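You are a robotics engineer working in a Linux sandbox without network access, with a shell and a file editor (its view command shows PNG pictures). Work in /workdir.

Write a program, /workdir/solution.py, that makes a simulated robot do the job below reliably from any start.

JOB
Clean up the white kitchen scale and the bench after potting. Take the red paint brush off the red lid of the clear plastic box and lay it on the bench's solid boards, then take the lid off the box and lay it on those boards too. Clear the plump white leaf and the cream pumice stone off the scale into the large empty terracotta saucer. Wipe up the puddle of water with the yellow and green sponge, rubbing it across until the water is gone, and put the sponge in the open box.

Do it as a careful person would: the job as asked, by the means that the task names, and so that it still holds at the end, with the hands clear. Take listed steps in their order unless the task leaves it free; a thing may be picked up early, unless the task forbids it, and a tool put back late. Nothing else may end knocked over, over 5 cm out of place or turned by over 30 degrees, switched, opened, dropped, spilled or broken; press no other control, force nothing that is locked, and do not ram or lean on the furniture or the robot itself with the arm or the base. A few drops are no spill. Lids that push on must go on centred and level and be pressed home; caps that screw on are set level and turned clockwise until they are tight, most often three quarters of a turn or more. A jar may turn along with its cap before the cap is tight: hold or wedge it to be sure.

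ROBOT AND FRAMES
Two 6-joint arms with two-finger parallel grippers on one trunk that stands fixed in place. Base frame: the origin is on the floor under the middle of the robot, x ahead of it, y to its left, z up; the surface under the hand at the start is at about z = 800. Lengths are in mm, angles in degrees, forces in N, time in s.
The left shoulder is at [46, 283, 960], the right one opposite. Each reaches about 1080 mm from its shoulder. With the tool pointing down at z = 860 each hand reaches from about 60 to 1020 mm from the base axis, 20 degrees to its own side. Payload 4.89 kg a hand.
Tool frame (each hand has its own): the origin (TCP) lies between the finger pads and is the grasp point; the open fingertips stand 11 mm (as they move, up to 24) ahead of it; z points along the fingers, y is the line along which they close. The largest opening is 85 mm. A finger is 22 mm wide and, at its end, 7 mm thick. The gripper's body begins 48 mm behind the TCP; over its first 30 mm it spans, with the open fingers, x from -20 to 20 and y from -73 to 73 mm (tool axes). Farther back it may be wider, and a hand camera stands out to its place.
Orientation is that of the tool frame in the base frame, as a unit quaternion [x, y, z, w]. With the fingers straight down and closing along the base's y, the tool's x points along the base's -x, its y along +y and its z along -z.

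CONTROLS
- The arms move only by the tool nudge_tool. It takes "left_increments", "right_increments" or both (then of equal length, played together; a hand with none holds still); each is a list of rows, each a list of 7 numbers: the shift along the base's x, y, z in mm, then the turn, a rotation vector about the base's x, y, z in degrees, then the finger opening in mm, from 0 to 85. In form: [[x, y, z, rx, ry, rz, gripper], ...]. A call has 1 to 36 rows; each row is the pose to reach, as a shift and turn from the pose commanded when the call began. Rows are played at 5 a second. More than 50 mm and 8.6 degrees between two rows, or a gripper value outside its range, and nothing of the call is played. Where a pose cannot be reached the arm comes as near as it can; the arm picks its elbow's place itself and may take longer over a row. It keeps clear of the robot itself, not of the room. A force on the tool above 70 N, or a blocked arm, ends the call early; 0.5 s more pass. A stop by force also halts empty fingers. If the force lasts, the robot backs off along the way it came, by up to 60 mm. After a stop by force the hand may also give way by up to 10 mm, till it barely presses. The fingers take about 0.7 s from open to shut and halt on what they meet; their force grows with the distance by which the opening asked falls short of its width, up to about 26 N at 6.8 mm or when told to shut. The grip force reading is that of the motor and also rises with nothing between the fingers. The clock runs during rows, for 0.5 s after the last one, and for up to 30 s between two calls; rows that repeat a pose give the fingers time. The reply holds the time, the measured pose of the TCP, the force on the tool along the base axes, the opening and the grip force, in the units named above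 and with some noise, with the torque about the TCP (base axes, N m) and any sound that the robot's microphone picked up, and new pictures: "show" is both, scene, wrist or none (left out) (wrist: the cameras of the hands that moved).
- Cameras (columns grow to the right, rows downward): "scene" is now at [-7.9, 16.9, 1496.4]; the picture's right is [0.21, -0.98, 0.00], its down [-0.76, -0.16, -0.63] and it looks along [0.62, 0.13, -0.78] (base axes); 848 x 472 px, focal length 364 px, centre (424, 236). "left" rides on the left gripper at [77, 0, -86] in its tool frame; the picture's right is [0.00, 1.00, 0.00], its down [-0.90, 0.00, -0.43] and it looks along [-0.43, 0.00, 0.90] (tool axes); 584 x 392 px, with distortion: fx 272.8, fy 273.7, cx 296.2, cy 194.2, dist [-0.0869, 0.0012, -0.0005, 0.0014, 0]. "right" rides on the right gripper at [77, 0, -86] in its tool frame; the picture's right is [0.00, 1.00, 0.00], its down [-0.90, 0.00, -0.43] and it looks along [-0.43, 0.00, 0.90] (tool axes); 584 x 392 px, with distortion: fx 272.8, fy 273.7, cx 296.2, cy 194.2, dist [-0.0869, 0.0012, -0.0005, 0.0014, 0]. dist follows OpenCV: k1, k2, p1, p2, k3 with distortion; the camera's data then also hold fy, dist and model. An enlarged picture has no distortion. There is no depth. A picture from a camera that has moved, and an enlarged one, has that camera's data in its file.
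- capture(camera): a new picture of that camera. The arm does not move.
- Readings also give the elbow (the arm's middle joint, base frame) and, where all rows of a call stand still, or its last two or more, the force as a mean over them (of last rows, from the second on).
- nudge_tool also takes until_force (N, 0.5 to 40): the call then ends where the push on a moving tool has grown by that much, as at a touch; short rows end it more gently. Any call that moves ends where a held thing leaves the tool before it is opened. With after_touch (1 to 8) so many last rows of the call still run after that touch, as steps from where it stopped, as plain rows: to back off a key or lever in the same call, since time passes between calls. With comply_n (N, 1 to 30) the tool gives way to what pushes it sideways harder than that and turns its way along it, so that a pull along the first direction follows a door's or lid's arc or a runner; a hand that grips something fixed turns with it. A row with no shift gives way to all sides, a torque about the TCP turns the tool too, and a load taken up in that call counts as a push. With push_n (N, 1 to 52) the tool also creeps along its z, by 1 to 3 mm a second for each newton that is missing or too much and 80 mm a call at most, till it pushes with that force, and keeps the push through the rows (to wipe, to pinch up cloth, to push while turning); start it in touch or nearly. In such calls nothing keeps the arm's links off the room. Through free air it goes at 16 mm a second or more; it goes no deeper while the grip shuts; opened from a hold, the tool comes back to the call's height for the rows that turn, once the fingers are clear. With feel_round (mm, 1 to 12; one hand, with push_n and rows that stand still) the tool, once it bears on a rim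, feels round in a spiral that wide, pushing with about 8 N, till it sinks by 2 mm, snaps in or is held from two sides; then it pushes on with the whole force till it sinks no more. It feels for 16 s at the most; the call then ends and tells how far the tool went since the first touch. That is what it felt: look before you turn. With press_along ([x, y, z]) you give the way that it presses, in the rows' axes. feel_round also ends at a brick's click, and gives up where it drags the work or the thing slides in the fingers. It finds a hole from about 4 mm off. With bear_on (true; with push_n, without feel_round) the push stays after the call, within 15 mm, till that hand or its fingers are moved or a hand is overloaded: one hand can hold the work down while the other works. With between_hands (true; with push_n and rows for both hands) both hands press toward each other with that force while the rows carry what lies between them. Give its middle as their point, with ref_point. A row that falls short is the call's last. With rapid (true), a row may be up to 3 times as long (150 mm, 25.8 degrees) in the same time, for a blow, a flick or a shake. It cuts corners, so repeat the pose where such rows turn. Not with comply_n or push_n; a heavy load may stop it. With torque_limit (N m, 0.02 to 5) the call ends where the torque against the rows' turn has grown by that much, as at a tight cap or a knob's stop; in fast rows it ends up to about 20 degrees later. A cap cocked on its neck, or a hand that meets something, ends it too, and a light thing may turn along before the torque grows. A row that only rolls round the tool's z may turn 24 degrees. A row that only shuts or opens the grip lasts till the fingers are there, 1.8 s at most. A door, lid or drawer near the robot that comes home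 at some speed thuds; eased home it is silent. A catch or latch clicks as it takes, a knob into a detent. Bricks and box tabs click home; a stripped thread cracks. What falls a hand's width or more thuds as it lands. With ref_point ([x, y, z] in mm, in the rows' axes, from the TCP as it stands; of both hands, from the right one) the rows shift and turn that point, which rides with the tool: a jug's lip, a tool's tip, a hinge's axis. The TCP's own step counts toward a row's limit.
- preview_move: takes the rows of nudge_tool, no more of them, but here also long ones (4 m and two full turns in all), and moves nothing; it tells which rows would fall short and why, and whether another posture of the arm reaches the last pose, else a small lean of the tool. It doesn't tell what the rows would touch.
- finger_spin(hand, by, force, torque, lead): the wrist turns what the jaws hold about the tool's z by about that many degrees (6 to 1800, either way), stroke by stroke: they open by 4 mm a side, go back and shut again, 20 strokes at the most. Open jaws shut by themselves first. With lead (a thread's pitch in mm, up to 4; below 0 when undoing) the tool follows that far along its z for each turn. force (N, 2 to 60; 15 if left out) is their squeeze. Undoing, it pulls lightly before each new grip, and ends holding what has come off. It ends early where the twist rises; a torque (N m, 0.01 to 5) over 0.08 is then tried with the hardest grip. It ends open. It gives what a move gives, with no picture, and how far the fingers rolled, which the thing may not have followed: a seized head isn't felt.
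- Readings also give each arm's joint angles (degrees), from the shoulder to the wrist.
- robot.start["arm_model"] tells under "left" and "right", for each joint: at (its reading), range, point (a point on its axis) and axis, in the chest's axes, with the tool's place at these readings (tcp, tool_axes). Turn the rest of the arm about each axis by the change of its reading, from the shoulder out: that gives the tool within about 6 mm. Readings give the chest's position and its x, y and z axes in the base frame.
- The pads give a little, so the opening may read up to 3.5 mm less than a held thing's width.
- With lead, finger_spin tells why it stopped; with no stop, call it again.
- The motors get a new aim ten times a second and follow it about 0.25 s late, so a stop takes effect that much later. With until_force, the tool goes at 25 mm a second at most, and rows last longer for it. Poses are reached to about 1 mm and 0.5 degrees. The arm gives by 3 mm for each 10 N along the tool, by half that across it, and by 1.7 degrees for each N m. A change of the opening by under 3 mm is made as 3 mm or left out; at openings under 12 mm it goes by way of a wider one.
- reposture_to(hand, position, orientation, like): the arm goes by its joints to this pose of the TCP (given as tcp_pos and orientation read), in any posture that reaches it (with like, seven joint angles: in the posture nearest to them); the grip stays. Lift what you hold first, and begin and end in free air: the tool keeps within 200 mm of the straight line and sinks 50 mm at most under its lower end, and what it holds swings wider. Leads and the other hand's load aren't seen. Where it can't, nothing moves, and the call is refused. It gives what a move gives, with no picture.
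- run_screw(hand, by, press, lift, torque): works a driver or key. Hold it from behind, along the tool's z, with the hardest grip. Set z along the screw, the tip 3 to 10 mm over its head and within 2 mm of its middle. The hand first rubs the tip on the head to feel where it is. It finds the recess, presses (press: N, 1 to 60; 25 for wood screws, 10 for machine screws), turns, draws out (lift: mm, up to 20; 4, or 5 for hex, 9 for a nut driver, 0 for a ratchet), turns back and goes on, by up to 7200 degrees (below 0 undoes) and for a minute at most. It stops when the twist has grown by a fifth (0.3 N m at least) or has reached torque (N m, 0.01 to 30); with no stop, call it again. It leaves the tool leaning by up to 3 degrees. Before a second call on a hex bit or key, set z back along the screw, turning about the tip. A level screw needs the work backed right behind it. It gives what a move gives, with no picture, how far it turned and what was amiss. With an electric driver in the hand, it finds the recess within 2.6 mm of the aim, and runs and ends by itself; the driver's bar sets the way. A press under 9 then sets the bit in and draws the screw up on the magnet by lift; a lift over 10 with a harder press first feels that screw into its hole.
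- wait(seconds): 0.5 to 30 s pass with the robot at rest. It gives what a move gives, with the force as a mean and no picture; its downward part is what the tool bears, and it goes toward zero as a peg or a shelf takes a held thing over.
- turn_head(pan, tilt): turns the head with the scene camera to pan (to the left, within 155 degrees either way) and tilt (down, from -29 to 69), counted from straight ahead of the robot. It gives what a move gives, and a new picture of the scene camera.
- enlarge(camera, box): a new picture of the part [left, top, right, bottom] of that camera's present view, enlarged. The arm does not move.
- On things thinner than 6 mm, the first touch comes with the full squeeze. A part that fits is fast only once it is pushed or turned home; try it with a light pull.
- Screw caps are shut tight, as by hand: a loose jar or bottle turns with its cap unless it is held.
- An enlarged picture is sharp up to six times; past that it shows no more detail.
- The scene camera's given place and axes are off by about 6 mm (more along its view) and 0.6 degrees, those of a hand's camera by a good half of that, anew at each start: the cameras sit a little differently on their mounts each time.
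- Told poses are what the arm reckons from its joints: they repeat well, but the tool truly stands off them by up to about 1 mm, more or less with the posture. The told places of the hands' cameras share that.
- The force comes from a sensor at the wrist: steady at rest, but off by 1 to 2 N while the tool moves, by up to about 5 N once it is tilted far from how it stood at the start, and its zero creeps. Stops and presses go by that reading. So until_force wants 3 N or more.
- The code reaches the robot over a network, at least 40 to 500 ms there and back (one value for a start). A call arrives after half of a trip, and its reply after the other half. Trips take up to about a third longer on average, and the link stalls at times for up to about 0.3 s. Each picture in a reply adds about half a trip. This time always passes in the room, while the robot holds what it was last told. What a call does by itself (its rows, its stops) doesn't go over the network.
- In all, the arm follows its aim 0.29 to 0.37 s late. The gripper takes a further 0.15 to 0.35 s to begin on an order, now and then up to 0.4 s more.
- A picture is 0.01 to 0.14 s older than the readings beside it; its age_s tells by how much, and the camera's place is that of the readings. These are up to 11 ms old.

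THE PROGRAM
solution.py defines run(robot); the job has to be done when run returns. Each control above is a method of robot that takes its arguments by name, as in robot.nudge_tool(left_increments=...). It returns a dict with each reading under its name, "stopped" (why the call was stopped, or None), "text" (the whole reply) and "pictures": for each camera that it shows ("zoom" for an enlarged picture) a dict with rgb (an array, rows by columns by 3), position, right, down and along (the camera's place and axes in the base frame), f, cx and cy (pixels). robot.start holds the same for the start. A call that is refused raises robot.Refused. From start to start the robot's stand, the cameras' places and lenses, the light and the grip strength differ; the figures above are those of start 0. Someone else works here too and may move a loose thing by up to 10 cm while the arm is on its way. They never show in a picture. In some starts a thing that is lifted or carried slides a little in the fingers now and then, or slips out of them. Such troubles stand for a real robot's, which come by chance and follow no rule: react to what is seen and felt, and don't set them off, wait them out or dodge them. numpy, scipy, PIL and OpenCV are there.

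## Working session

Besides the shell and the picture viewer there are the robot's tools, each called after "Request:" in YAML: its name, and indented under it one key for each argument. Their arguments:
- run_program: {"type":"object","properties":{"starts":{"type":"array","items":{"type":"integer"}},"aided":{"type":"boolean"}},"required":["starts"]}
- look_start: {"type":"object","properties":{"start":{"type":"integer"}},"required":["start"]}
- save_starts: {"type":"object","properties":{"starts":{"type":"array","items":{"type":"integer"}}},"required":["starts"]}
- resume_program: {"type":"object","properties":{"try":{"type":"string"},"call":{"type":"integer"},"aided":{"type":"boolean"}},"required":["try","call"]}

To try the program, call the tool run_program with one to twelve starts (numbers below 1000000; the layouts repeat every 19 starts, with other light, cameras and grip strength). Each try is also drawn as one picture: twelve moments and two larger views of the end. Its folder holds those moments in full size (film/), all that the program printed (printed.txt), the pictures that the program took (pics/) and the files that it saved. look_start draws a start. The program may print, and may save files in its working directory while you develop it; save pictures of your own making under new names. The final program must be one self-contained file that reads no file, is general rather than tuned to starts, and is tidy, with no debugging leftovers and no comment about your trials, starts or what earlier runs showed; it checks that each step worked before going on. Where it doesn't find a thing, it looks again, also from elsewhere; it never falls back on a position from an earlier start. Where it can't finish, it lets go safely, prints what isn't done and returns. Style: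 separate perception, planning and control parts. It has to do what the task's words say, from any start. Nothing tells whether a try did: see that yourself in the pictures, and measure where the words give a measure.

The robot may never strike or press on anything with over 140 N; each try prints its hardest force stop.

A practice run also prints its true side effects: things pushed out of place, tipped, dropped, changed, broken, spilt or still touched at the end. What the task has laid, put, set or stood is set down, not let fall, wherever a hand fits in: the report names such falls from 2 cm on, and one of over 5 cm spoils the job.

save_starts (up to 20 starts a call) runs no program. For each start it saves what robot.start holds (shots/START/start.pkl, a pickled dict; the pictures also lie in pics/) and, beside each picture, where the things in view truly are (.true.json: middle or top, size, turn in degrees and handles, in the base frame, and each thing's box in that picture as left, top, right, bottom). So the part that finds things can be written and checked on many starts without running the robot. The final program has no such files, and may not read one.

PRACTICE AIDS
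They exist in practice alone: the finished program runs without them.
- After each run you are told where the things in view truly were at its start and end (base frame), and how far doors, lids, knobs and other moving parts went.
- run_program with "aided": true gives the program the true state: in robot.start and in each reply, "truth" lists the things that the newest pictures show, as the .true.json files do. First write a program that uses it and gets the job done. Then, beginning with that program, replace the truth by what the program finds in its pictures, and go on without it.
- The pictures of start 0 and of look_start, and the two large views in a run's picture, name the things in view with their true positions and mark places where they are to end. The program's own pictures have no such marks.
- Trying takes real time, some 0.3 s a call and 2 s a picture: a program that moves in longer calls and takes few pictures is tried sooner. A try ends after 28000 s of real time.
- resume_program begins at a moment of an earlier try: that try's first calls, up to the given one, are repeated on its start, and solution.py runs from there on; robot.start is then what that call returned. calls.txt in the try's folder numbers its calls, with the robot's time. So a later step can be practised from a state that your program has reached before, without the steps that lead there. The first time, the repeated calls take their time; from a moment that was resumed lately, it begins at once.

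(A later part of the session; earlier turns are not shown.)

```bash
cd /workdir; cat src/2_perception.py
```

```text
# ======================================================================================
# Perception
# ======================================================================================

MIN_SCORE, SURE_SCORE = 0.4, 0.68
SCALE_COOLNESS = 0.16       # log(blue / red) of the scale over that of the wood


def ramp(values, low, high):
    return np.clip((values - low) / (high - low), 0, 1).astype(np.float32)


def sample(image, pixels):
    return ndimage.map_coordinates(image, [pixels[..., 1], pixels[..., 0]], order=1)


def disc(radius):
    return cv2.getStructuringElement(cv2.MORPH_ELLIPSE, (2 * radius + 1, 2 * radius + 1))


def maximise(function, start, steps):
    simplex = np.add(start, np.vstack([np.zeros(len(start)), np.diag(steps)]))
    options = {"initial_simplex": simplex, "xatol": 0.05, "fatol": 1.0}
    return minimize(lambda x: -function(x), start, method="Nelder-Mead", options=options).x


class View:
    """A picture and its camera. Its tones are log green, log(red/green) and log(blue/green)."""

    def __init__(self, picture):
        self.lens = picture
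        self.eye = np.array(picture["position"], float)
        self.axes = np.array([picture["right"], picture["down"], picture["along"]], float)
        rgb = cv2.GaussianBlur(np.asarray(picture["rgb"], np.float32), (0, 0), 0.6)
        red, green, blue = np.moveaxis(np.log(rgb + 4), -1, 0)
        self.tones = np.dstack([green, red - green, blue - green])
        self.open = np.ones(green.shape, np.float32)

    def project(self, points):
        """Pixels of base-frame points; far outside the picture for those out of view."""
        x, y, depth = np.moveaxis((points - self.eye) @ self.axes.T, -1, 0)
        x, y = x / np.maximum(depth, 1.0), y / np.maximum(depth, 1.0)
        r2 = np.minimum(x * x + y * y, 2.5)
        k1, k2, p1, p2, k3 = self.lens.get("dist", np.zeros(5))
        radial = 1 + r2 * (k1 + r2 * (k2 + r2 * k3))
        u = x * (radial + 2 * (p1 * y + p2 * x)) + p2 * r2
        v = y * (radial + 2 * (p1 * y + p2 * x)) + p1 * r2
        pixels = np.stack([self.lens["cx"] + self.lens["f"] * u,
                           self.lens["cy"] + self.lens.get("fy", self.lens["f"]) * v], axis=-1)
        return np.clip(pixels, -5000, 5000)

    def count_from(self, wood_tint):
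        """Make the tones relative to the wood, which takes out exposure and colour cast."""
        self.tones[..., 1:] -= wood_tint
        light = self.tones[..., 0]
        woody = (np.abs(self.tones[..., 1:]).max(axis=-1) < 0.05) & (light > np.median(light) - 0.4)
        light -= np.median(light[woody]) if woody.mean() > 0.03 else np.percentile(light, 70)

    def hide(self, mask):
        self.open[cv2.dilate(mask.astype(np.uint8), disc(4)) > 0] = 0

    def hide_gripper(self, tcp, rotation, opening):
        mask = np.zeros(self.open.shape, np.uint8)
        for finger in finger_sections(opening):
            for pair in zip(finger, finger[1:]):
                pixels = self.project(tcp + rotation.apply(np.vstack(pair)))
                cv2.fillConvexPoly(mask, cv2.convexHull(pixels.astype(np.int32)), 1)
        self.hide(mask)


class Plan:
    """A view as seen from straight above, true to scale at height z; columns run along x."""

    def __init__(self, view, centre, radius, z, cell):
        ticks = np.arange(-int(radius / cell), int(radius / cell) + 1) * cell
        self.cell, self.z = cell, z
        self.xy = np.dstack(np.meshgrid(centre[0] + ticks, centre[1] + ticks))
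        pixels = view.project(at_height(self.xy, z)).astype(np.float32)
        self.tones = cv2.remap(view.tones, pixels, None, cv2.INTER_LINEAR)
        self.seen = cv2.remap(view.open, pixels, None, cv2.INTER_LINEAR) > 0.99

    def pixels(self, xy):
        return (xy - self.xy[0, 0]) / self.cell

    def blurred(self, image, sigma):
        weight = self.seen.astype(np.float32)
        return (cv2.GaussianBlur(image * weight, (0, 0), sigma / self.cell)
                / (cv2.GaussianBlur(weight, (0, 0), sigma / self.cell) + 1e-4))

    def surroundings(self, image, size):
        """The median of an image over a square of that size round each cell."""
        stride = max(1, int(size / self.cell / 13))
        nearest = ndimage.distance_transform_edt(~self.seen[::stride, ::stride],
                                                 return_distances=False, return_indices=True)
        coarse = image[::stride, ::stride][tuple(nearest)]
        coarse = ndimage.median_filter(coarse, int(size / self.cell / stride) | 1)
        return cv2.resize(coarse, image.shape[::-1], interpolation=cv2.INTER_LINEAR)

    def mask(self, outline):
        mask = np.zeros(self.seen.shape, np.uint8)
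        return cv2.fillConvexPoly(mask, np.round(self.pixels(outline)).astype(np.int32), 1) > 0

    def stamp(self, outline, reach):
        """An outline round the origin as a filter kernel that reaches so far."""
        half = int(reach / self.cell) + 1
        size = 2 * half + 1
        corners = np.round((outline / self.cell + half) * 5 + 2).astype(np.int32)
        fine = cv2.fillConvexPoly(np.zeros((5 * size, 5 * size), np.float32), corners, 1)
        return cv2.resize(fine, (size, size), interpolation=cv2.INTER_AREA)

    def mean_under(self, image, kernel):
        """Mean of the seen part under the kernel; it fades where little of it is seen."""
        seen = self.seen.astype(np.float32)
        total, count = (cv2.filter2D(layer, -1, kernel, borderType=cv2.BORDER_CONSTANT)
                        for layer in (image * seen, seen))
        return total / np.maximum(count, 0.4 * kernel.sum())


def wood_tint(view, centre):
    """The commonest tint on the bench round a place, which is that of its boards."""
    plan = Plan(view, centre, 350, BENCH, 5)
    tones = plan.tones[plan.seen]
    tints = tones[tones[:, 0] > np.percentile(tones[:, 0], 40), 1:]
    tint = np.median(tints, axis=0)
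    for _ in range(5):
        tint = np.median(tints[np.abs(tints - tint).max(axis=1) < 0.07], axis=0)
    return tint


def mount_error(view, tcp, rotation):
    """A hand camera's true offset in the tool's axes, from the edges of the open fingers."""
    corners = np.array([[8, 49, 10], [8, 43, 10], [-11, 43, 10], [-11, 43, -15]])
    share = np.linspace(0.12, 0.88, 9)[:, None]
    edges = np.array([[(a + (b - a) * share) * [1, side, 1] for a, b in zip(corners, corners[1:])]
                      for side in (-1, 1)])
    green = np.exp(view.tones[..., 0])
    green = np.minimum(green / np.percentile(green, 70), 0.75)

    def contrast(offset, image):
        pixels = view.project(tcp + (edges - offset) @ rotation.as_matrix().T)
        run = pixels[:, :, -1:] - pixels[:, :, :1]
        outward = run[..., ::-1] * [[[[1, -1]]], [[[-1, 1]]]] / np.linalg.norm(run, axis=-1)[..., None]
        return np.mean(sample(image, pixels + outward) - sample(image, pixels - outward))

    soft = cv2.GaussianBlur(green, (0, 0), 3)
    ticks = np.arange(-12, 12.1, 1.5)
    start = max(((x, y, z) for x in ticks for y in ticks for z in (-5, 0, 5)),
                key=lambda offset: contrast(offset, soft))
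    sharp = cv2.GaussianBlur(green, (0, 0), 0.8)
    return maximise(lambda offset: contrast(offset, sharp), start, [1.5, 1.5, 1.5])


def sponge_colour(tones):
    _, red, blue = np.moveaxis(tones, -1, 0)
    green = ramp(-red, 0.12, 0.4) * ramp(-blue, -0.1, 0.05)
    yellow = ramp(-blue, 0.2, 0.7) * ramp(-red, -0.45, -0.3)
    return np.maximum(green, yellow)


def pale_colour(plan, colour):
    """The leaf is a little cooler in tint than the scale; the stone is between scale and wood."""
    light, red, blue = np.moveaxis(plan.tones, -1, 0)
    cool = plan.blurred(blue - red, 0.8)
    white = (np.abs(cool - SCALE_COOLNESS) < 0.05) & (light > -0.4) & plan.seen
    white = cv2.erode(white.astype(np.uint8), disc(int(9 / plan.cell)), borderValue=0) > 0
    scale = np.median(cool[white]) if white.sum() * plan.cell ** 2 > 800 else SCALE_COOLNESS
    if colour == "leaf":
        tint = ramp(cool - scale, 0.005, 0.035) * ramp(blue, 0.0, 0.05) * ramp(cool, 0.45, 0.35)
    else:
        tint = ramp(cool, 0.025, 0.06) * ramp(scale - cool, 0.01, 0.045)
    on_terracotta = ramp(plan.surroundings(cool, 55), -0.3, -0.5) * ramp(cool, -0.6, -0.2)
    return np.maximum(tint, on_terracotta) * ramp(light, -1.1, -0.8)


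def evidence(plan, colour):
    """How well each cell of a plan has the colour, from 0 to 1."""
    if colour in ("leaf", "stone"):
        return pale_colour(plan, colour)
    if colour == "sponge":
        return sponge_colour(plan.tones)
    light, red, blue = np.moveaxis(plan.tones, -1, 0)
    if colour == "raised":
        return ramp(plan.blurred(light, 1.5) - plan.blurred(light, 10), -0.02, 0.03)
    grey = ramp(blue - red, 0.45, 0.35)
    return {
        "red": ramp(red, 0.1, 0.6) * ramp(blue, -0.45, -0.25),
        "terracotta": ramp(red, 0.1, 0.5) * ramp(blue, -0.1, -0.35),
        "white": ramp(blue - red, 0.03, 0.12) * grey * ramp(light, -0.6, -0.3),
        "clear": ramp(blue - red, 0.005, 0.085) * ramp(light, -1.0, -0.6),
        "steel": ramp(blue - red, -0.1, 0.05) * grey * ramp(light, -1.3, -0.9),
        "black": ramp(light + np.maximum(red, 0), -0.6, -1.3) * ramp(red, -0.45, -0.3),
    }[colour]


def match_shape(view, shape, z, near, radius, yaws):
    """The pose within the radius at which the shape's outline best encloses its colour."""
    body, level = shape.layers[0]
    width = np.ptp(body, axis=0).min()
    border = np.clip(width / 4, 5, 14)
    reach = np.linalg.norm(shape.outline, axis=1).max() + border
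    plan = Plan(view, near, radius + reach, z + level, np.clip(min(width / 15, radius / 50), 1, 5))
    images = {colour: evidence(plan, colour) for _, colour in ((body, shape.colour), *shape.marks)}
    allowed = np.linalg.norm(plan.xy - near, axis=-1) <= radius
    best = Thing(shape, np.array(near), 0.0, z, 0.0)
    for yaw in yaws:
        inside = plan.stamp(turned(body, yaw), reach)
        outside = cv2.dilate(inside, disc(int(round(border / plan.cell)))) - inside
        if shape.rim:
            inside -= cv2.erode(inside, disc(int(round(shape.rim / plan.cell))))
        scores = (plan.mean_under(images[shape.colour], inside) - 1
                  + plan.mean_under(1 - images[shape.colour], outside))
        for outline, colour in shape.marks:
            mark = plan.stamp(turned(outline, yaw), reach)
            scores = scores * (0.25 + 0.75 * plan.mean_under(images[colour], mark))
        cell = np.unravel_index(np.argmax(scores * allowed), scores.shape)
        if scores[cell] > best.score:
            best = Thing(shape, plan.xy[cell], float(yaw), z, float(scores[cell]))
    return best


def silhouette(view, thing, level):
    """Points along the edge of a thing as the view shows it at a level, and their normals."""
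    points = np.vstack([at_height(thing.xy + turned(outline, thing.yaw), thing.z + height)
                        for outline, height in thing.shape.layers])
    rays = points - view.eye
    flat = view.eye[:2] + rays[:, :2] * (level - view.eye[2]) / rays[:, 2:]
    hull = flat[cv2.convexHull(flat.astype(np.float32), returnPoints=False)[:, 0]]
    hull = np.vstack([hull, hull[:1]])
    way = np.r_[0, np.cumsum(np.linalg.norm(np.diff(hull, axis=0), axis=1))]
    stations = np.linspace(0, way[-1], 240, endpoint=False)
    edge = np.stack([np.interp(stations, way, hull[:, axis]) for axis in (0, 1)], axis=-1)
    run = np.roll(edge, -1, axis=0) - np.roll(edge, 1, axis=0)
    return edge, run[:, ::-1] * [1, -1] / np.linalg.norm(run, axis=1)[:, None]


def fit_edges(view, thing):
    """Refine a pose until the thing's silhouette lies on the edges of its colour."""
    body, level = thing.shape.layers[0]
    reach = np.linalg.norm(body, axis=1).max()
    plan = Plan(view, thing.xy, reach + 50, thing.z + level, 0.7)
    image = evidence(plan, thing.shape.colour)
    trusted = cv2.erode(plan.seen.astype(np.float32), disc(4))
    sharpest = np.clip(reach / 40, 1, 1.5)

    def posed(pose):
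        return replace(thing, xy=np.array(pose[:2]), yaw=float(pose[2]))

    def contrast(pose, smooth, sigma):
        edge, outward = silhouette(view, posed(pose), plan.z)
        step = (sample(smooth, plan.pixels(edge - sigma * outward))
                - sample(smooth, plan.pixels(edge + sigma * outward)))
        return np.mean(step * sample(trusted, plan.pixels(edge)))

    pose = [*thing.xy, thing.yaw]
    for sigma in (2.5 * sharpest, sharpest):
        smooth = plan.blurred(image, sigma)
        pose = maximise(lambda trial: contrast(trial, smooth, sigma), pose, [sigma, sigma, 3])
    return posed(pose)


def locate(view, shape, z, near, radius):
    """Find a shape that stands at a height, within the radius of a place; or None."""
    rough = match_shape(view, shape, z, near, radius, np.arange(0, max(shape.period, 1), 7.5))
    if rough.score < MIN_SCORE / 2:
        return None
    fine = fit_edges(view, rough)
    score = match_shape(view, shape, z, fine.xy, 1.0, [fine.yaw]).score
    yaw = wrapped(fine.yaw, shape.period) if shape.period else 0.0
    return Thing(shape, fine.xy, yaw, z, score) if score >= MIN_SCORE else None


@dataclass(frozen=True, eq=False)
class Puddle:
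    cells: np.ndarray       # places that it wets
    area: float

    @property
    def xy(self):
        return (self.cells.min(axis=0) + self.cells.max(axis=0)) / 2


def hide_things(plan, view, things):
    for thing in things:
        whole = replace(thing.shape, layers=((thing.shape.outline, 0),
                                             (thing.shape.outline, thing.shape.height)))
        edge, outward = silhouette(view, replace(thing, shape=whole), plan.z)
        plan.seen &= ~plan.mask(edge + 12 * outward)


def wetness(plan):
    """Wet boards are greyer and darker than the dry ones round them; about 1 under water."""
    light, red, blue = np.moveaxis(plan.tones, -1, 0)
    plan.seen &= (np.abs(red) < 0.15) & (np.abs(blue) < 0.2) & (light > -0.7)
    greyer, darker = (plan.surroundings(tone, 170) - plan.blurred(tone, 3) for tone in (red, light))
    return greyer / 0.05 * ramp(darker, 0.0, 0.08) * plan.seen


def find_puddle(view, near, radius, things):
    """The largest wet patch on the bare boards, or None."""
    plan = Plan(view, near, radius + 80, BENCH, 2)
    hide_things(plan, view, things)
    if not plan.seen.any():
        return None
    wet = cv2.morphologyEx((wetness(plan) > 0.5).astype(np.uint8), cv2.MORPH_OPEN, disc(2))
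    boards = bare_boards(plan)
    labels, count = ndimage.label(wet)
    best = None
    for label in range(1, count + 1):
        patch = labels == label
        puddle = Puddle(plan.xy[patch], patch.sum() * plan.cell ** 2)
        if puddle.area < (best.area if best else 120) or distance(puddle.xy, near) > radius:
            continue
        inner, outer = (cv2.dilate(patch.astype(np.uint8), disc(r)) > 0 for r in (5, 14))
        if boards[outer & ~inner].mean() > 0.6:
            best = puddle
    return best


def bare_boards(plan):
    """Where a plan shows smooth wood, seams and specks apart."""
    size = int(12 / plan.cell) | 1
    light, red, blue = (ndimage.median_filter(tone, size) for tone in np.moveaxis(plan.tones, -1, 0))
    rough = cv2.morphologyEx(light, cv2.MORPH_GRADIENT, disc(max(1, int(4 / plan.cell)))) > 0.14
    return (plan.seen & ~rough & (np.abs(light) < 0.5) & (np.abs(red) < 0.09)
            & (blue > -0.14) & (blue - red < 0.1))
```

```bash
cd /workdir; cat src/3_planning.py src/4_control.py
```

```text
# ======================================================================================
# Planning
# ======================================================================================

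CLEARANCE = 14              # under a carried thing
TRAVEL_HEIGHT = BENCH + 150  # of the TCP of an empty hand
WIPING_PITCH = 40


@dataclass(frozen=True, eq=False)
class Pose:
    """A pose of the tool; see tool_rotation."""
    position: np.ndarray
    yaw: float = 0.0
    pitch: float = 0.0

    @property
    def rotation(self):
        return tool_rotation(self.yaw, self.pitch)

    def ahead(self, reach):
        return self.position + self.rotation.apply([0, 0, reach])

    def shifted(self, shift):
        return replace(self, position=self.position + shift)

    def raised(self, height):
        return self.shifted([0, 0, height])

    def at(self, z):
        return self.raised(z - self.position[2])


@dataclass(frozen=True)
class Grip:
    point: tuple            # of the fingertips, along and across the thing
    height: float           # of the fingertips over its foot
    width: float            # between the closed fingers
    opening: float          # to take it
    squeeze: float = 0.0    # opening asked for while it is held
    pitch: float = 0.0
    hang: float = 0.0       # how far it hangs under its foot when lifted
    leeway: float = 0.0     # how far the point may shift along it


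GRIPS = {
    BRUSH: Grip((0, 0), 3.5, 38, 58, hang=3),
    LID: Grip((0, -43), 14, 12, 30, hang=12),
    LEAF: Grip((0, 0), 2, 11.5, 32, leeway=10),
    STONE: Grip((0, 0), 3, 28, 52),
    # The box has no room for open fingers, so the sponge is held by one end and goes in
    # tilted, with the fingertips staying over the rim.
    SPONGE: Grip((-25, 0), 12, 41, 85, squeeze=40, pitch=WIPING_PITCH, hang=6),
}
EASY_HOLD = np.array([650.0, -200])     # a place where the left hand reaches a box with ease
HOMES = {"left": Pose(np.array([480.0, 330, 1100])), "right": Pose(np.array([500.0, -450, 1100]))}


def aimed_at(xy, z, reach, yaw=0.0, pitch=0.0):
    """The pose whose axis meets a point so far ahead of the TCP."""
    return Pose(Pose(at_height(xy, z), yaw, pitch).ahead(-reach), yaw, pitch)


def grip_pose(thing, near_yaw=0.0, pitch=None):
    """The pose in which the hand holds a thing."""
    grip = GRIPS[thing.shape]
    return aimed_at(thing.point(*grip.point), thing.z + grip.height, tip_lead(grip.width),
                    wrapped(thing.yaw, 180, near_yaw), grip.pitch if pitch is None else pitch)


def has_room(pose, opening, obstacles, margin):
    """Whether the gripper stays clear of the obstacles in a pose."""
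    sections = finger_sections(opening)
    edges = np.linspace(sections[:, :-1], sections[:, 1:], 5).reshape(-1, 3)
    points = pose.position + pose.rotation.apply(edges)
    return not any(other.covers(points[points[:, 2] < other.top, :2], margin) for other in obstacles)


def as_gripped(thing, obstacles, margin=4):
    """The thing's place and yaw as the hand can take it, or None if it is hemmed in."""
    grip, period = GRIPS[thing.shape], thing.shape.period
    for yaw in [wrapped(thing.yaw, period, -10)] if period else [0, -45, 45, -90]:
        for along in (0, grip.leeway, -grip.leeway):
            trial = replace(thing.moved(along * heading(yaw)), yaw=yaw)
            if has_room(grip_pose(trial, -10), grip.opening, obstacles, margin):
                return trial
    return None


def freeing_shift(thing, obstacles):
    """A short slide after which the hand has room to take a thing, or None."""
    def frees(shift):
        moved = thing.moved(shift)
        return not any(moved.meets(other, 2) for other in obstacles) and as_gripped(moved, obstacles)

    for length in range(10, 130, 10):
        ways = [way for way in heading(np.arange(0, 360, 20)).T if frees(length * way)]
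        if ways:
            middle = max(ways, key=lambda way: np.sum(np.dot(ways, way)))
            return next(filter(frees, np.outer(length + np.array([25, 12, 0]), middle)))
    return None


def toppling_shift(thing, obstacles):
    """A push that lays a standing sponge flat, toward the side that has more room."""
    return max((55 * heading(thing.yaw + turn) for turn in (-90, 90)),
               key=lambda shift: min(distance(thing.xy + shift, other.xy) for other in obstacles))


def supports(xy, things):
    return [thing for thing in things if thing.shape in (SAUCER, BOX, SCALE, LID) and thing.covers(xy)]


def resting_height(shape, xy, things):
    """The height at which a shape would lie at a place."""
    under = supports(xy, things)
    if shape is LID:
        return LID_ON_BOX if under else LID_ON_BENCH
    return max((thing.z + FLOOR_THICKNESS if thing.shape in (SAUCER, BOX) else thing.top
                for thing in under), default=BENCH)


def search_places(last_seen, side, spacing):
    """Places to look at for a thing: where it was, then outward from there on the arm's side."""
    sign = 1 if side == "left" else -1
    grid = [np.array([x, sign * y]) for x in np.arange(640.0, 941, spacing)
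            for y in np.arange(-150.0, 651, spacing)]
    if last_seen is None:
        return sorted(grid, key=lambda place: abs(place[1] - sign * 200))
    return [last_seen] + sorted(grid, key=lambda place: distance(place, last_seen))[:10]


def free_spot(plan, thing, yaw, wish, allowed):
    """The place nearest to the wish where a thing, turned to yaw, has bare boards; or None."""
    outline = replace(thing, xy=np.zeros(2), yaw=yaw).outline(18)
    room = plan.stamp(outline, np.linalg.norm(outline, axis=1).max())
    bare = bare_boards(plan)
    if thing.z <= LID_ON_BENCH:
        bare |= plan.seen & plan.mask(thing.outline(25))
    bare = cv2.filter2D(bare.astype(np.float32), -1, room, borderType=cv2.BORDER_CONSTANT)
    spots = plan.xy[(bare > room.sum() - 1) & allowed]
    return min(spots, key=lambda spot: distance(spot, wish), default=None)


def saucer_spot(saucer, occupants):
    """Where to lay a thing in the saucer: to its far side, or opposite what is there."""
    if not occupants:
        return saucer.xy + [19, 0]
    return saucer.xy + 26 * heading(bearing(saucer.xy - occupants[0].xy))


def carry_way(load, goal, obstacles):
    """Places of a carried thing, up to one over the goal: as low as the things on the way allow."""
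    shares = np.linspace(0, 1, int(distance(load.xy, goal.xy) / 20) + 2)
    stations = [load] + [replace(load.moved((goal.xy - load.xy) * share), yaw=goal.yaw)
                         for share in shares[1:]]
    tops = [max([BENCH] + [other.top for other in obstacles if station.meets(other, 25)])
            for station in stations]
    heights = np.maximum.accumulate(tops[::-1])[::-1] + CLEARANCE + GRIPS[load.shape].hang
    way = [replace(load, z=max(load.z, heights[0]))]
    for station, height in zip(stations[1:], heights[1:]):
        way.append(replace(station, z=way[-1].z))
        if height < way[-1].z:
            way.append(replace(station, z=height))
    return way


def box_hold(box):
    """The left hand's way to the box's near end, camera up, and the pose that holds the box."""
    def pose(back, z, pitch):
        return Pose(at_height(box.point(-back), z), box.yaw - 180, pitch)

    way = [Pose(np.array([520.0, box.xy[1] + 200, BENCH + 200]), -90), pose(150, BENCH + 200, 0),
           pose(150, BENCH + 100, -65), pose(115, BENCH + 48, -65)]
    return way, pose(52, BENCH + 20, -65)


def wiping_strokes(puddle, obstacles, axis):
    """Pairs of places between which the sponge rubs along an axis, clear of the obstacles."""
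    low, high = puddle.cells.min(axis=0), puddle.cells.max(axis=0)
    across = 1 - axis
    cover = np.ptp(SPONGE.outline, axis=0)[across] - 30
    spread = max((high[across] - low[across] - cover) / 2, 7)
    strokes = []
    for lane in np.linspace(-spread, spread, int(2 * spread / cover) + 2):
        places = np.tile(puddle.xy + lane * np.eye(2)[across], (25, 1))
        places[:, axis] = np.linspace(low[axis] - 25, high[axis] + 25, len(places))
        free = [not any(Thing(SPONGE, place, 0.0, BENCH).meets(other, 12) for other in obstacles)
                for place in places]
        labels, count = ndimage.label(free)
        if count:
            run = places[labels == 1 + np.argmax(np.bincount(labels)[1:])]
            strokes.append((run[0], run[-1]))
    return strokes


def stowing_pose(box):
    """The sponge's far end is on the box's floor and the fingertips are just over its rim."""
    return Pose(at_height(box.point(-8), box.top + 22.5), box.yaw, 0.0)


# ======================================================================================
# Control
# ======================================================================================

MAX_ROWS = 36
ROW_TURN = 7.0
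TRAVEL, CARRY, CREEP = 45.0, 22.0, 1.5      # mm a row


class Setback(Exception):
    """A step went wrong in a way that another attempt may mend."""


class Arm:
    """One arm with its gripper and camera. `pose` is the pose last commanded."""

    def __init__(self, robot, side):
        self.robot, self.side = robot, side
        self.reply = robot.start
        self.pose = HOMES[side]
        self.pose, self.rotation = self.measured()
        self.opening = 85.0
        self.load = None
        self.slipped = False    # whether the load has left the fingers
        self.way_out = []       # poses that lead back out of a tight place
        self.tint = None
        self.mount_errors = []

    @property
    def gap(self):
        return self.reply[f"{self.side}_finger_gap"]

    def holds(self, width):
        return abs(self.gap - width) < 7 and self.reply[f"{self.side}_gripper_force"] > 1

    def measured(self):
        rotation = Rotation.from_quat(self.reply[f"{self.side}_orientation"])
        _, across, along = rotation.as_matrix().T
        yaw = wrapped(np.degrees(np.arctan2(-across[0], across[1])), 360, self.pose.yaw)
        pitch = np.degrees(np.arctan2(along[:2] @ heading(yaw), -along[2]))
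        return Pose(np.array(self.reply[f"{self.side}_tcp_pos"], float), yaw, pitch), rotation

    def row(self, pose):
        turn = (pose.rotation * self.rotation.inv()).as_rotvec(degrees=True)
        return [float(value) for value in (*(pose.position - self.pose.position), *turn, self.opening)]

    def rows(self, poses):
        return {f"{self.side}_increments": [self.row(pose) for pose in poses]}

    def can_reach(self, *poses):
        return f"{self.side} hand would fall short" not in self.robot.preview_move(**self.rows(poses))

    def move(self, *poses, step=TRAVEL, settle=0, **force):
        """Go through the poses. With until_force, stop on meeting something and return True."""
        steps, last = [], self.pose
        for pose in poses:
            shift, yaw, pitch = pose.position - last.position, pose.yaw - last.yaw, pose.pitch - last.pitch
            count = int(np.ceil(max(np.linalg.norm(shift) / step, np.hypot(yaw, pitch) / ROW_TURN)))
            steps += [Pose(last.position + shift * share, last.yaw + yaw * share, last.pitch + pitch * share)
                      for share in np.linspace(0, 1, count + 1)[1:]]
            last = pose
        steps += [last] * settle
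        return any(self.play(steps[first:first + MAX_ROWS], force)
                   for first in range(0, len(steps), MAX_ROWS))

    def play(self, steps, force):
        self.reply = self.robot.nudge_tool(**self.rows(steps), **force)
        self.pose, self.rotation = steps[-1], steps[-1].rotation
        stopped = self.reply["stopped"]
        pose, rotation = self.measured()
        short = distance(pose.position, self.pose.position) > 8
        if stopped or short or "push_n" in force:
            self.pose, self.rotation = pose, rotation
        if stopped and "left the tool" in stopped:
            self.slipped = True
            raise Setback(f"what the {self.side} hand held has slipped out")
        if (stopped or short) and not force:
            raise Setback(f"{self.side} hand: {stopped or 'it did not get there'}")
        return bool(stopped)

    def set_fingers(self, opening):
        self.opening = float(np.clip(opening, 0, 85))
        self.move(settle=3)

    def over(self, pose, height):
        """A pose lifted to a height, and drawn in toward the robot as far as the reach asks."""
        if pose.position[2] >= height:
            return pose
        pose = pose.at(height)
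        while pose.position[0] > 750 and not self.can_reach(pose.shifted([10, 0, 0])):
            pose = pose.shifted([-25, 0, 0])
        return pose

    def travel(self, pose):
        """Go to a pose by a way that passes over the things on the bench."""
        height = max(TRAVEL_HEIGHT, min(self.pose.position[2], pose.position[2]))
        if distance(pose.position[:2], self.pose.position[:2]) < 30:
            height = 0
        self.move(self.over(self.pose, height), self.over(pose, height), pose,
                  step=CARRY if self.load else TRAVEL, settle=2)

    def go_home(self):
        """Take the empty hand up and out of the way."""
        home = HOMES[self.side]
        if distance(self.pose.position, home.position) < 5:
            return
        if self.way_out:
            way, self.way_out = self.way_out, []
            self.set_fingers(85)
            self.move(way[0], step=8)
            self.move(*way[1:])
        self.move(self.over(self.pose, TRAVEL_HEIGHT))
        self.opening = 85.0
        self.move(self.over(self.pose, BENCH + 200), home, settle=1)
        self.pose, self.rotation = self.measured()

    def look(self):
        """A view from the hand's camera, corrected for how the camera sits on its mount."""
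        view = View(self.robot.capture(camera=self.side)["pictures"][self.side])
        pose, rotation = self.measured()
        if len(self.mount_errors) < 3 and self.gap > 84:
            self.mount_errors.append(mount_error(view, pose.position, rotation))
        if self.mount_errors:
            view.eye += rotation.apply(np.median(self.mount_errors, axis=0))
        view.hide_gripper(pose.position, rotation, self.gap)
        if self.tint is None:
            self.tint = wood_tint(view, pose.position[:2])
        view.count_from(self.tint)
        if self.load and self.load.shape is SPONGE:
            view.hide(sponge_colour(view.tones) > 0.3)
        return view


def head_view(robot, pan):
    view = View(robot.turn_head(pan=pan, tilt=43)["pictures"]["scene"])
    view.count_from(wood_tint(view, 750 * heading(pan)))
    return view
```

```bash
cd /workdir; cat src/5_job.py
```

```text
# ======================================================================================
# The job
# ======================================================================================

ATTEMPTS = 6
MOVED_AT_MOST = 130         # how far from its last place a thing is looked for in one view
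LEANS = (0, 12, 24, 36)     # pitches that stretch the reach
TOUCH = 3.0                 # N


class Job:
    def __init__(self, robot):
        self.robot = robot
        self.left, self.right = Arm(robot, "left"), Arm(robot, "right")
        self.things = {}        # shape -> where it was last seen or left
        self.puddle = None
        self.box_home = None    # where the box stood when it was opened; None while it is shut
        self.wiping_begun = False

    # ---- Looking ---------------------------------------------------------------------

    def others(self, shape):
        return [thing for key, thing in self.things.items() if key is not shape]

    def obstacles(self, shape):
        """The things that stand beside a thing and may be in the hand's way."""
        thing, others = self.things[shape], self.others(shape)
        under = supports(thing.xy, others)
        return [other for other in others if other not in under and other.top > thing.z + 3]

    def height_at(self, shape, xy):
        if shape is LID and self.box_home is None:
            return LID_ON_BOX
        if shape in (SCALE, SAUCER, BOX):
            return BENCH
        return resting_height(shape, xy, self.others(shape))

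    def sightings(self, view, shape, near, radius):
        """Where a view may show a thing, for each height that it could lie at; likeliest first."""
        around = [near, *(near + radius * heading(np.arange(0, 360, 30)).T)]
        around += [other.xy for other in self.others(shape) if distance(other.xy, near) < radius]
        for z in dict.fromkeys(self.height_at(shape, place) for place in around):
            thing = locate(view, shape, z, near, radius)
            if thing and self.height_at(shape, thing.xy) != z:
                thing = locate(view, shape, self.height_at(shape, thing.xy), thing.xy, 50)
            yield thing
        if shape is SPONGE:
            yield from (locate(view, standing, BENCH, near, radius) for standing in STANDING_SPONGES)

    def recognise(self, view, shape, near, radius=MOVED_AT_MOST):
        """Locate a thing in a view and remember it; None if it is not there."""
        best = None
        for thing in filter(None, self.sightings(view, shape, near, radius)):
            if best is None or thing.score > best.score:
                best = self.things[shape] = thing
            if best.score > SURE_SCORE:
                break
        if best and shape is LID and self.box_home is None:
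            self.things[BOX] = Thing(BOX, best.xy, best.yaw, BENCH)
        return best

    def survey(self, shapes):
        """Take rough places from the head's camera, turning it until all the shapes are seen."""
        for arm in (self.left, self.right):
            if not arm.load:
                arm.go_home()
        for pan in (0, -25, 25):
            view, middle = head_view(self.robot, pan), 720 * heading(pan)
            shapes = [shape for shape in shapes if not self.recognise(view, shape, middle, 450)]
            if self.puddle is None:
                self.puddle = find_puddle(view, middle, 450, self.things.values())
            if not shapes:
                return True
        return False

    def within_reach(self, arm, pose_at):
        """The first pose that the arm reaches as the tool leans more and more, or None."""
        return next((pose for pose in map(pose_at, LEANS)
                     if arm.can_reach(pose.shifted([12, 0, 12]))), None)

    def hover(self, arm, xy, reach):
        """Bring the hand's camera over a place; False if that is out of reach."""
        pose = self.within_reach(arm, lambda pitch: aimed_at(xy, BENCH, reach, 0.0, pitch))
        if pose:
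            if not arm.load:
                arm.opening = 85.0
            arm.travel(pose.at(max(pose.position[2], BENCH + 125)))
        return pose is not None

    def find(self, arm, shape, hint=None):
        """Look at a thing from above, searching the bench if it is not where it was."""
        reach = {LEAF: 130, STONE: 130, SCALE: 230}.get(shape, 190)
        for _ in range(2):
            last = self.things[shape].xy if shape in self.things else hint
            for place in search_places(last, arm.side, 0.9 * reach):
                if not self.hover(arm, place, reach):
                    continue
                thing = self.recognise(arm.look(), shape, place)
                if thing and distance(thing.xy, place) > 40 and self.hover(arm, thing.xy, reach):
                    thing = self.recognise(arm.look(), shape, thing.xy, 50)
                if thing:
                    return thing
            if shape not in (LID, SPONGE, SCALE, SAUCER) or not self.survey([shape]):
                break
        raise Setback(f"the {shape.name} was not found")

    def close_in(self, arm, thing, go_to):
        """Go to a thing and look again, until the look from there agrees with where it went."""
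        shape = thing.shape
        for _ in range(5):
            go_to(thing)
            seen = self.recognise(arm.look(), shape, thing.xy)
            if seen is None:
                thing = self.find(arm, shape)
                continue
            yaw = wrapped(seen.yaw, shape.period, thing.yaw) if shape.period else thing.yaw
            if seen.shape is shape and distance(seen.xy, thing.xy) < 8 and abs(yaw - thing.yaw) < 8:
                return replace(seen, yaw=yaw)
            thing = seen
        raise Setback(f"the {shape.name} is seen at another place each time")

    def spot_beside_box(self, shape, wish):
        """A thing's place on bare boards, about `wish` to the right of the box and in line with it."""
        thing, box = self.things[shape], self.things[BOX]
        yaw = wrapped(box.yaw, 180, thing.yaw)
        home = box.xy if self.box_home is None else self.box_home
        for extra in (0, 150):
            middle = home + [0, -wish - extra]
            if self.hover(self.right, middle, 290):
                view = self.right.look()
                plan = Plan(view, middle, 330, BENCH, 3)
                hide_things(plan, view, self.others(shape))
                offsets = plan.xy - home
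                allowed = (offsets[..., 1] < 20 - wish) & (np.abs(offsets[..., 0]) < 150)
                beside = home + [10, -wish] - turned(shape.outline.mean(axis=0), yaw)
                spot = free_spot(plan, thing, yaw, beside, allowed)
                if spot is not None:
                    return Thing(shape, spot, yaw, resting_height(shape, spot, []))
        raise Setback(f"no free boards were found for the {shape.name}")

    # ---- Handling --------------------------------------------------------------------

    def slide(self, arm, shape, shift):
        """Press the shut fingers lightly on a thing and slide it."""
        thing, yaw = self.things[shape], bearing(shift)
        width = np.ptp(thing.shape.outline, axis=0).min()
        spot = thing.xy + max(8, width / 4) * heading(yaw)
        pose = aimed_at(spot, thing.z + 2, tip_lead(0), wrapped(yaw, 180))
        above = max(thing.top, BENCH + 70) + 45
        arm.opening = 0.0
        arm.travel(pose.at(above))
        if arm.move(pose.raised(-4), step=4, until_force=TOUCH):
            arm.move(settle=3, push_n=4)
            arm.move(arm.pose.shifted([*shift, 0]), step=4, push_n=4)
        arm.move(arm.pose.at(above), step=10)
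        self.find(arm, shape)

    def free(self, arm, shape):
        """Give the hand room at a thing that is hemmed in or stands on edge."""
        for _ in range(4):
            thing, obstacles = self.things[shape], self.obstacles(shape)
            if thing.shape is not shape:
                shift = toppling_shift(thing, obstacles)
            elif as_gripped(thing, obstacles):
                return
            else:
                shift = freeing_shift(thing, obstacles)
            if shift is None:
                return
            self.slide(arm, shape, shift)

    def pick(self, arm, shape):
        """Close the fingers on a thing where it lies."""
        grip = GRIPS[shape]

        def aim(seen):
            thing = seen.shape is shape and as_gripped(seen, self.obstacles(shape), 0)
            if not thing:
                raise Setback(f"the hand has no room at the {shape.name}")
            return thing

        def go_over(seen):
            arm.opening = grip.opening
            arm.travel(grip_pose(aim(seen), -10).raised(50))

        self.free(arm, shape)
        thing = aim(self.close_in(arm, self.things[shape], go_over))
        pose = grip_pose(thing, -10)
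        arm.move(pose.raised(45), step=10, settle=1)
        if shape is LID:
            # One finger comes down on the lid's sunken middle, the other outside its rim.
            arm.move(pose.raised(14), step=5, until_force=TOUCH)
            if not arm.move(pose.raised(-8), step=1, until_force=TOUCH):
                raise Setback("the fingers did not meet the lid")
            arm.move(arm.pose.raised(1.5))
        elif arm.move(pose, step=5, until_force=4) and arm.pose.position[2] > pose.position[2] + 5:
            raise Setback(f"the fingers met something on the way to the {shape.name}")
        arm.set_fingers(grip.squeeze)
        arm.load = thing
        self.check_load(arm)

    def check_load(self, arm):
        if not arm.holds(GRIPS[arm.load.shape].width):
            raise Setback(f"the fingers do not hold the {arm.load.shape.name} properly")

    def carry(self, arm, goal, pitch=None):
        """Take the load to just over the goal, where the tool has the given pitch."""
        goal = replace(goal, yaw=wrapped(goal.yaw, goal.shape.period or 180, arm.load.yaw))
        way = carry_way(arm.load, goal, self.others(goal.shape))
        pitches = np.linspace(arm.pose.pitch, arm.pose.pitch if pitch is None else pitch, len(way))
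        poses = [arm.pose]
        for load, lean in zip(way, pitches):
            poses.append(grip_pose(load, arm.pose.yaw + load.yaw - arm.load.yaw, lean))
        arm.move(poses[1], step=8)
        arm.move(*poses[2:], step=CARRY, settle=2)
        arm.load = way[-1]
        self.check_load(arm)

    def set_down(self, arm, goal):
        """Lower the load until it bears and let go; returns how far over the goal it stopped."""
        pose = grip_pose(goal, arm.pose.yaw, arm.pose.pitch)
        arm.move(pose.at(min(arm.pose.position[2], pose.position[2] + 20)), step=10)
        arm.move(pose.raised(-8), step=CREEP, until_force=TOUCH)
        height = arm.pose.position[2] - pose.position[2]
        self.things[goal.shape] = goal
        self.let_go(arm)
        return height

    def let_go(self, arm):
        arm.load = None
        arm.set_fingers(arm.gap + 14 if arm.opening < 20 else 70)
        arm.move(arm.pose.raised(50), step=10)

    def make_safe(self):
        """Set down what is held, note where that was or where it slipped, and park both hands."""
        for arm in (self.right, self.left):
            tips = arm.pose.ahead(tip_lead(arm.gap))
            if arm.load:
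                self.things[arm.load.shape] = replace(arm.load, xy=tips[:2])
            if arm.load and not arm.slipped:
                box = self.things.get(BOX)
                floor = box.top if box and box.covers(tips[:2], 10) else BENCH + 2
                arm.move(arm.pose.raised(min(0, floor - tips[2])), step=3, until_force=TOUCH)
                self.let_go(arm)
            elif not arm.way_out and arm.pose.position[2] < BENCH + 120:
                arm.move(arm.pose.raised(40), step=10)
            arm.load, arm.slipped = None, False
            arm.go_home()

    # ---- Steps -----------------------------------------------------------------------

    def prepare(self):
        self.survey([LID, SPONGE, SCALE, SAUCER])
        self.find(self.left, SCALE)
        self.left.go_home()

    def make_way_for_left_hand(self):
        self.right.travel(Pose(at_height(self.things[BOX].xy + [0, -200], BENCH + 200)))

    def lay_beside_box(self, spot):
        """Lay the right hand's load on its spot and check that it lies there."""
        self.carry(self.right, spot)
        height = self.set_down(self.right, spot)
        if self.left.way_out:
            self.make_way_for_left_hand()
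            self.left.go_home()
        laid = self.find(self.right, spot.shape)
        if height > 11 or distance(laid.xy, spot.xy) > 22:
            raise Setback(f"the {spot.shape.name} does not lie flat on its spot")

    def take_brush_off(self):
        lid = self.find(self.right, LID)
        self.find(self.right, BRUSH, lid.xy)
        spot = self.spot_beside_box(BRUSH, 300)
        self.pick(self.right, BRUSH)
        self.lay_beside_box(spot)

    def hold_box(self):
        """Hold the box by its near end: it is so light that it would rise with its lid."""
        lid = self.things[LID]
        way, hold = box_hold(lid)
        self.make_way_for_left_hand()
        if not self.left.can_reach(*way, hold):
            self.slide(self.right, LID, 45 * heading(bearing(EASY_HOLD - lid.xy)))
            raise Setback("the box was out of the left hand's reach")
        self.left.move(*way)
        self.left.way_out = way[::-1]
        self.right.travel(grip_pose(lid).raised(50))
        seen = self.recognise(self.right.look(), LID, lid.xy)
        if seen is None or distance(seen.xy, lid.xy) > 10:
            raise Setback("the box is no longer where it was")
        way, hold = box_hold(seen)
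        if self.left.move(way[-1], hold, step=5, until_force=4):
            raise Setback("the fingers met something on the way round the box")
        self.left.set_fingers(60)
        if self.left.gap < 70:
            raise Setback("the fingers missed the box")

    def pull_lid_off(self):
        arm = self.right
        if arm.move(arm.pose.raised(8), step=1, until_force=35):
            raise Setback("the lid does not come off")
        self.box_home = self.things[BOX].xy
        arm.move(arm.pose.raised(22), step=8)
        arm.load = replace(arm.load, z=arm.load.z + 30)
        if arm.reply["left_finger_gap"] < 70:
            self.box_home = None
            raise Setback("the box came up with its lid")

    def let_lid_down(self):
        """A lid that has fallen against the box comes down flat when the box is slid from under it."""
        for _ in range(2):
            lid, box = self.find(self.right, LID), self.things[BOX]
            if lid.z == LID_ON_BOX or not lid.meets(box, -6):
                return
            self.slide(self.right, BOX, 45 * heading(bearing(box.xy - lid.xy)))

    def take_lid_off(self):
        if self.box_home is not None:
            self.let_lid_down()
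        spot = self.spot_beside_box(LID, 140)
        self.find(self.right, LID)
        if self.box_home is None:
            self.hold_box()
        self.pick(self.right, LID)
        if self.box_home is None:
            self.pull_lid_off()
        self.lay_beside_box(spot)

    def restore_box(self):
        """Check on the open box, and slide it back if it was shifted."""
        box = self.find(self.right, BOX)
        if distance(box.xy, self.box_home) > 20:
            self.slide(self.right, BOX, self.box_home - box.xy)

    def clear_into_saucer(self, shape):
        arm = self.left
        self.right.go_home()
        scale = self.find(arm, SCALE)
        saucer = self.find(arm, SAUCER)
        thing = self.find(arm, shape, scale.point(20))
        if saucer.covers(thing.xy, -15):
            return
        for other in {LEAF, STONE} - set(self.things):
            self.recognise(arm.look(), other, thing.xy)
        self.pick(arm, shape)

        def goal_in(dish):
            occupants = [other for other in self.others(shape)
                         if other.shape in (LEAF, STONE) and dish.covers(other.xy)]
            return replace(arm.load, xy=saucer_spot(dish, occupants), z=dish.z + FLOOR_THICKNESS,
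                           yaw=arm.load.yaw - arm.pose.yaw)

        def go_over(dish):
            goal = goal_in(dish)
            pose = self.within_reach(arm, lambda pitch: grip_pose(goal, 0.0, pitch).raised(50))
            if pose is None:
                raise Setback("the saucer is out of reach")
            self.carry(arm, goal, pose.pitch)

        self.set_down(arm, goal_in(self.close_in(arm, saucer, go_over)))
        if not self.find(arm, SAUCER).covers(self.find(arm, shape).xy, -15):
            raise Setback(f"the {shape.name} is not in the saucer")

    def take_sponge(self):
        if not self.right.load:
            self.find(self.right, SPONGE)
            self.pick(self.right, SPONGE)

    def look_for_puddle(self):
        last = self.puddle.xy if self.puddle else None
        for place in search_places(last, "right", 170):
            if self.hover(self.right, place, 200):
                puddle = find_puddle(self.right.look(), place, MOVED_AT_MOST, self.things.values())
                if puddle:
                    return puddle
        raise Setback("the puddle was not found")

    def rub(self, puddle, axis):
        """Rub the sponge to and fro across a puddle."""
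        arm = self.right
        for ends in wiping_strokes(puddle, self.others(SPONGE), axis):
            start, end = (Thing(SPONGE, place, 0.0, BENCH) for place in ends)
            self.carry(arm, start, WIPING_PITCH)
            arm.move(grip_pose(start).raised(-4), step=2, until_force=3.5)
            z = arm.pose.position[2] - 2
            arm.load = start
            arm.move(grip_pose(start).at(z))
            for place in (end, start) * 2:
                arm.move(grip_pose(place).at(z), step=12)

    def water_left(self):
        """Look at the puddle's place from the side, past the sponge in the hand."""
        arm, xy = self.right, self.puddle.xy
        for aside in (-125, -150):
            self.carry(arm, Thing(SPONGE, xy + [10, aside], 0.0, BENCH))
            arm.load = replace(arm.load, z=max(arm.load.z, BENCH + 65))
            arm.move(grip_pose(arm.load), grip_pose(arm.load, pitch=12), step=CARRY, settle=2)
            view = arm.look()
            if sample(view.open, view.project(at_height(self.puddle.cells, BENCH))).mean() > 0.97:
                return find_puddle(view, xy, 70, self.others(SPONGE))
        raise Setback("the puddle's place cannot be seen")

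    def wipe_puddle(self):
        self.left.go_home()
        if not self.wiping_begun:
            self.puddle = self.look_for_puddle()
        self.take_sponge()
        water = self.puddle
        for axis in (1, 0, 1, 0):
            self.wiping_begun = True
            self.rub(water, axis)
            water = self.water_left()
            if water is None:
                return
        raise Setback("there is still water")

    def sponge_in_box(self):
        sponge = self.find(self.right, SPONGE)
        box = self.recognise(self.right.look(), BOX, self.things[BOX].xy) or self.things[BOX]
        return all(box.covers(corner) for corner in sponge.outline())

    def stow_sponge(self):
        arm = self.right
        if not arm.load and self.sponge_in_box():
            return
        self.take_sponge()

        def go_over(box):
            arm.travel(stowing_pose(box).shifted([18, 0, 72]))

        box = self.close_in(arm, self.things[BOX], go_over)
        pose = stowing_pose(box)
        arm.move(pose.raised(70), step=10, settle=1)
        arm.move(pose, step=3, until_force=TOUCH)
        if arm.pose.position[2] > pose.position[2] + 8:
            # The sponge hangs steeply: stand its end farther in and draw its top back and down.
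            arm.move(arm.pose.raised(6), arm.pose.shifted([*(30 * heading(box.yaw)), 6]), step=5)
            arm.move(arm.pose.raised(-6), pose, step=3, until_force=8)
        self.things[SPONGE] = Thing(SPONGE, box.xy, box.yaw, BENCH + FLOOR_THICKNESS)
        arm.load = None
        arm.set_fingers(58)
        self.let_go(arm)
        if not self.sponge_in_box():
            raise Setback("the sponge is not in the box")

    def attempt(self, step):
        """Try a step until it works, making the hands safe after each setback."""
        for _ in range(ATTEMPTS):
            if self.works(step):
                return True
            self.works(self.make_safe)
        return False

    def works(self, action):
        try:
            action()
        except (Setback, self.robot.Refused) as trouble:
            print(f"Setback: {trouble}.")
            return False
        return True


def run(robot):
    job = Job(robot)
    steps = [
        ("find the things on the bench", job.prepare),
        ("lay the brush on the boards", job.take_brush_off),
        ("lay the lid on the boards", job.take_lid_off),
        ("check the open box's place", job.restore_box),
        ("clear the leaf into the saucer", lambda: job.clear_into_saucer(LEAF)),
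        ("clear the stone into the saucer", lambda: job.clear_into_saucer(STONE)),
        ("wipe up the puddle", job.wipe_puddle),
        ("put the sponge in the box", job.stow_sponge),
        ("take the hands clear", job.make_safe),
    ]
    for done, (_, step) in enumerate(steps):
        if not job.attempt(step):
            print("Not done: " + "; ".join(name for name, _ in steps[done:]) + ".")
            return
    print("The job is done.")
```

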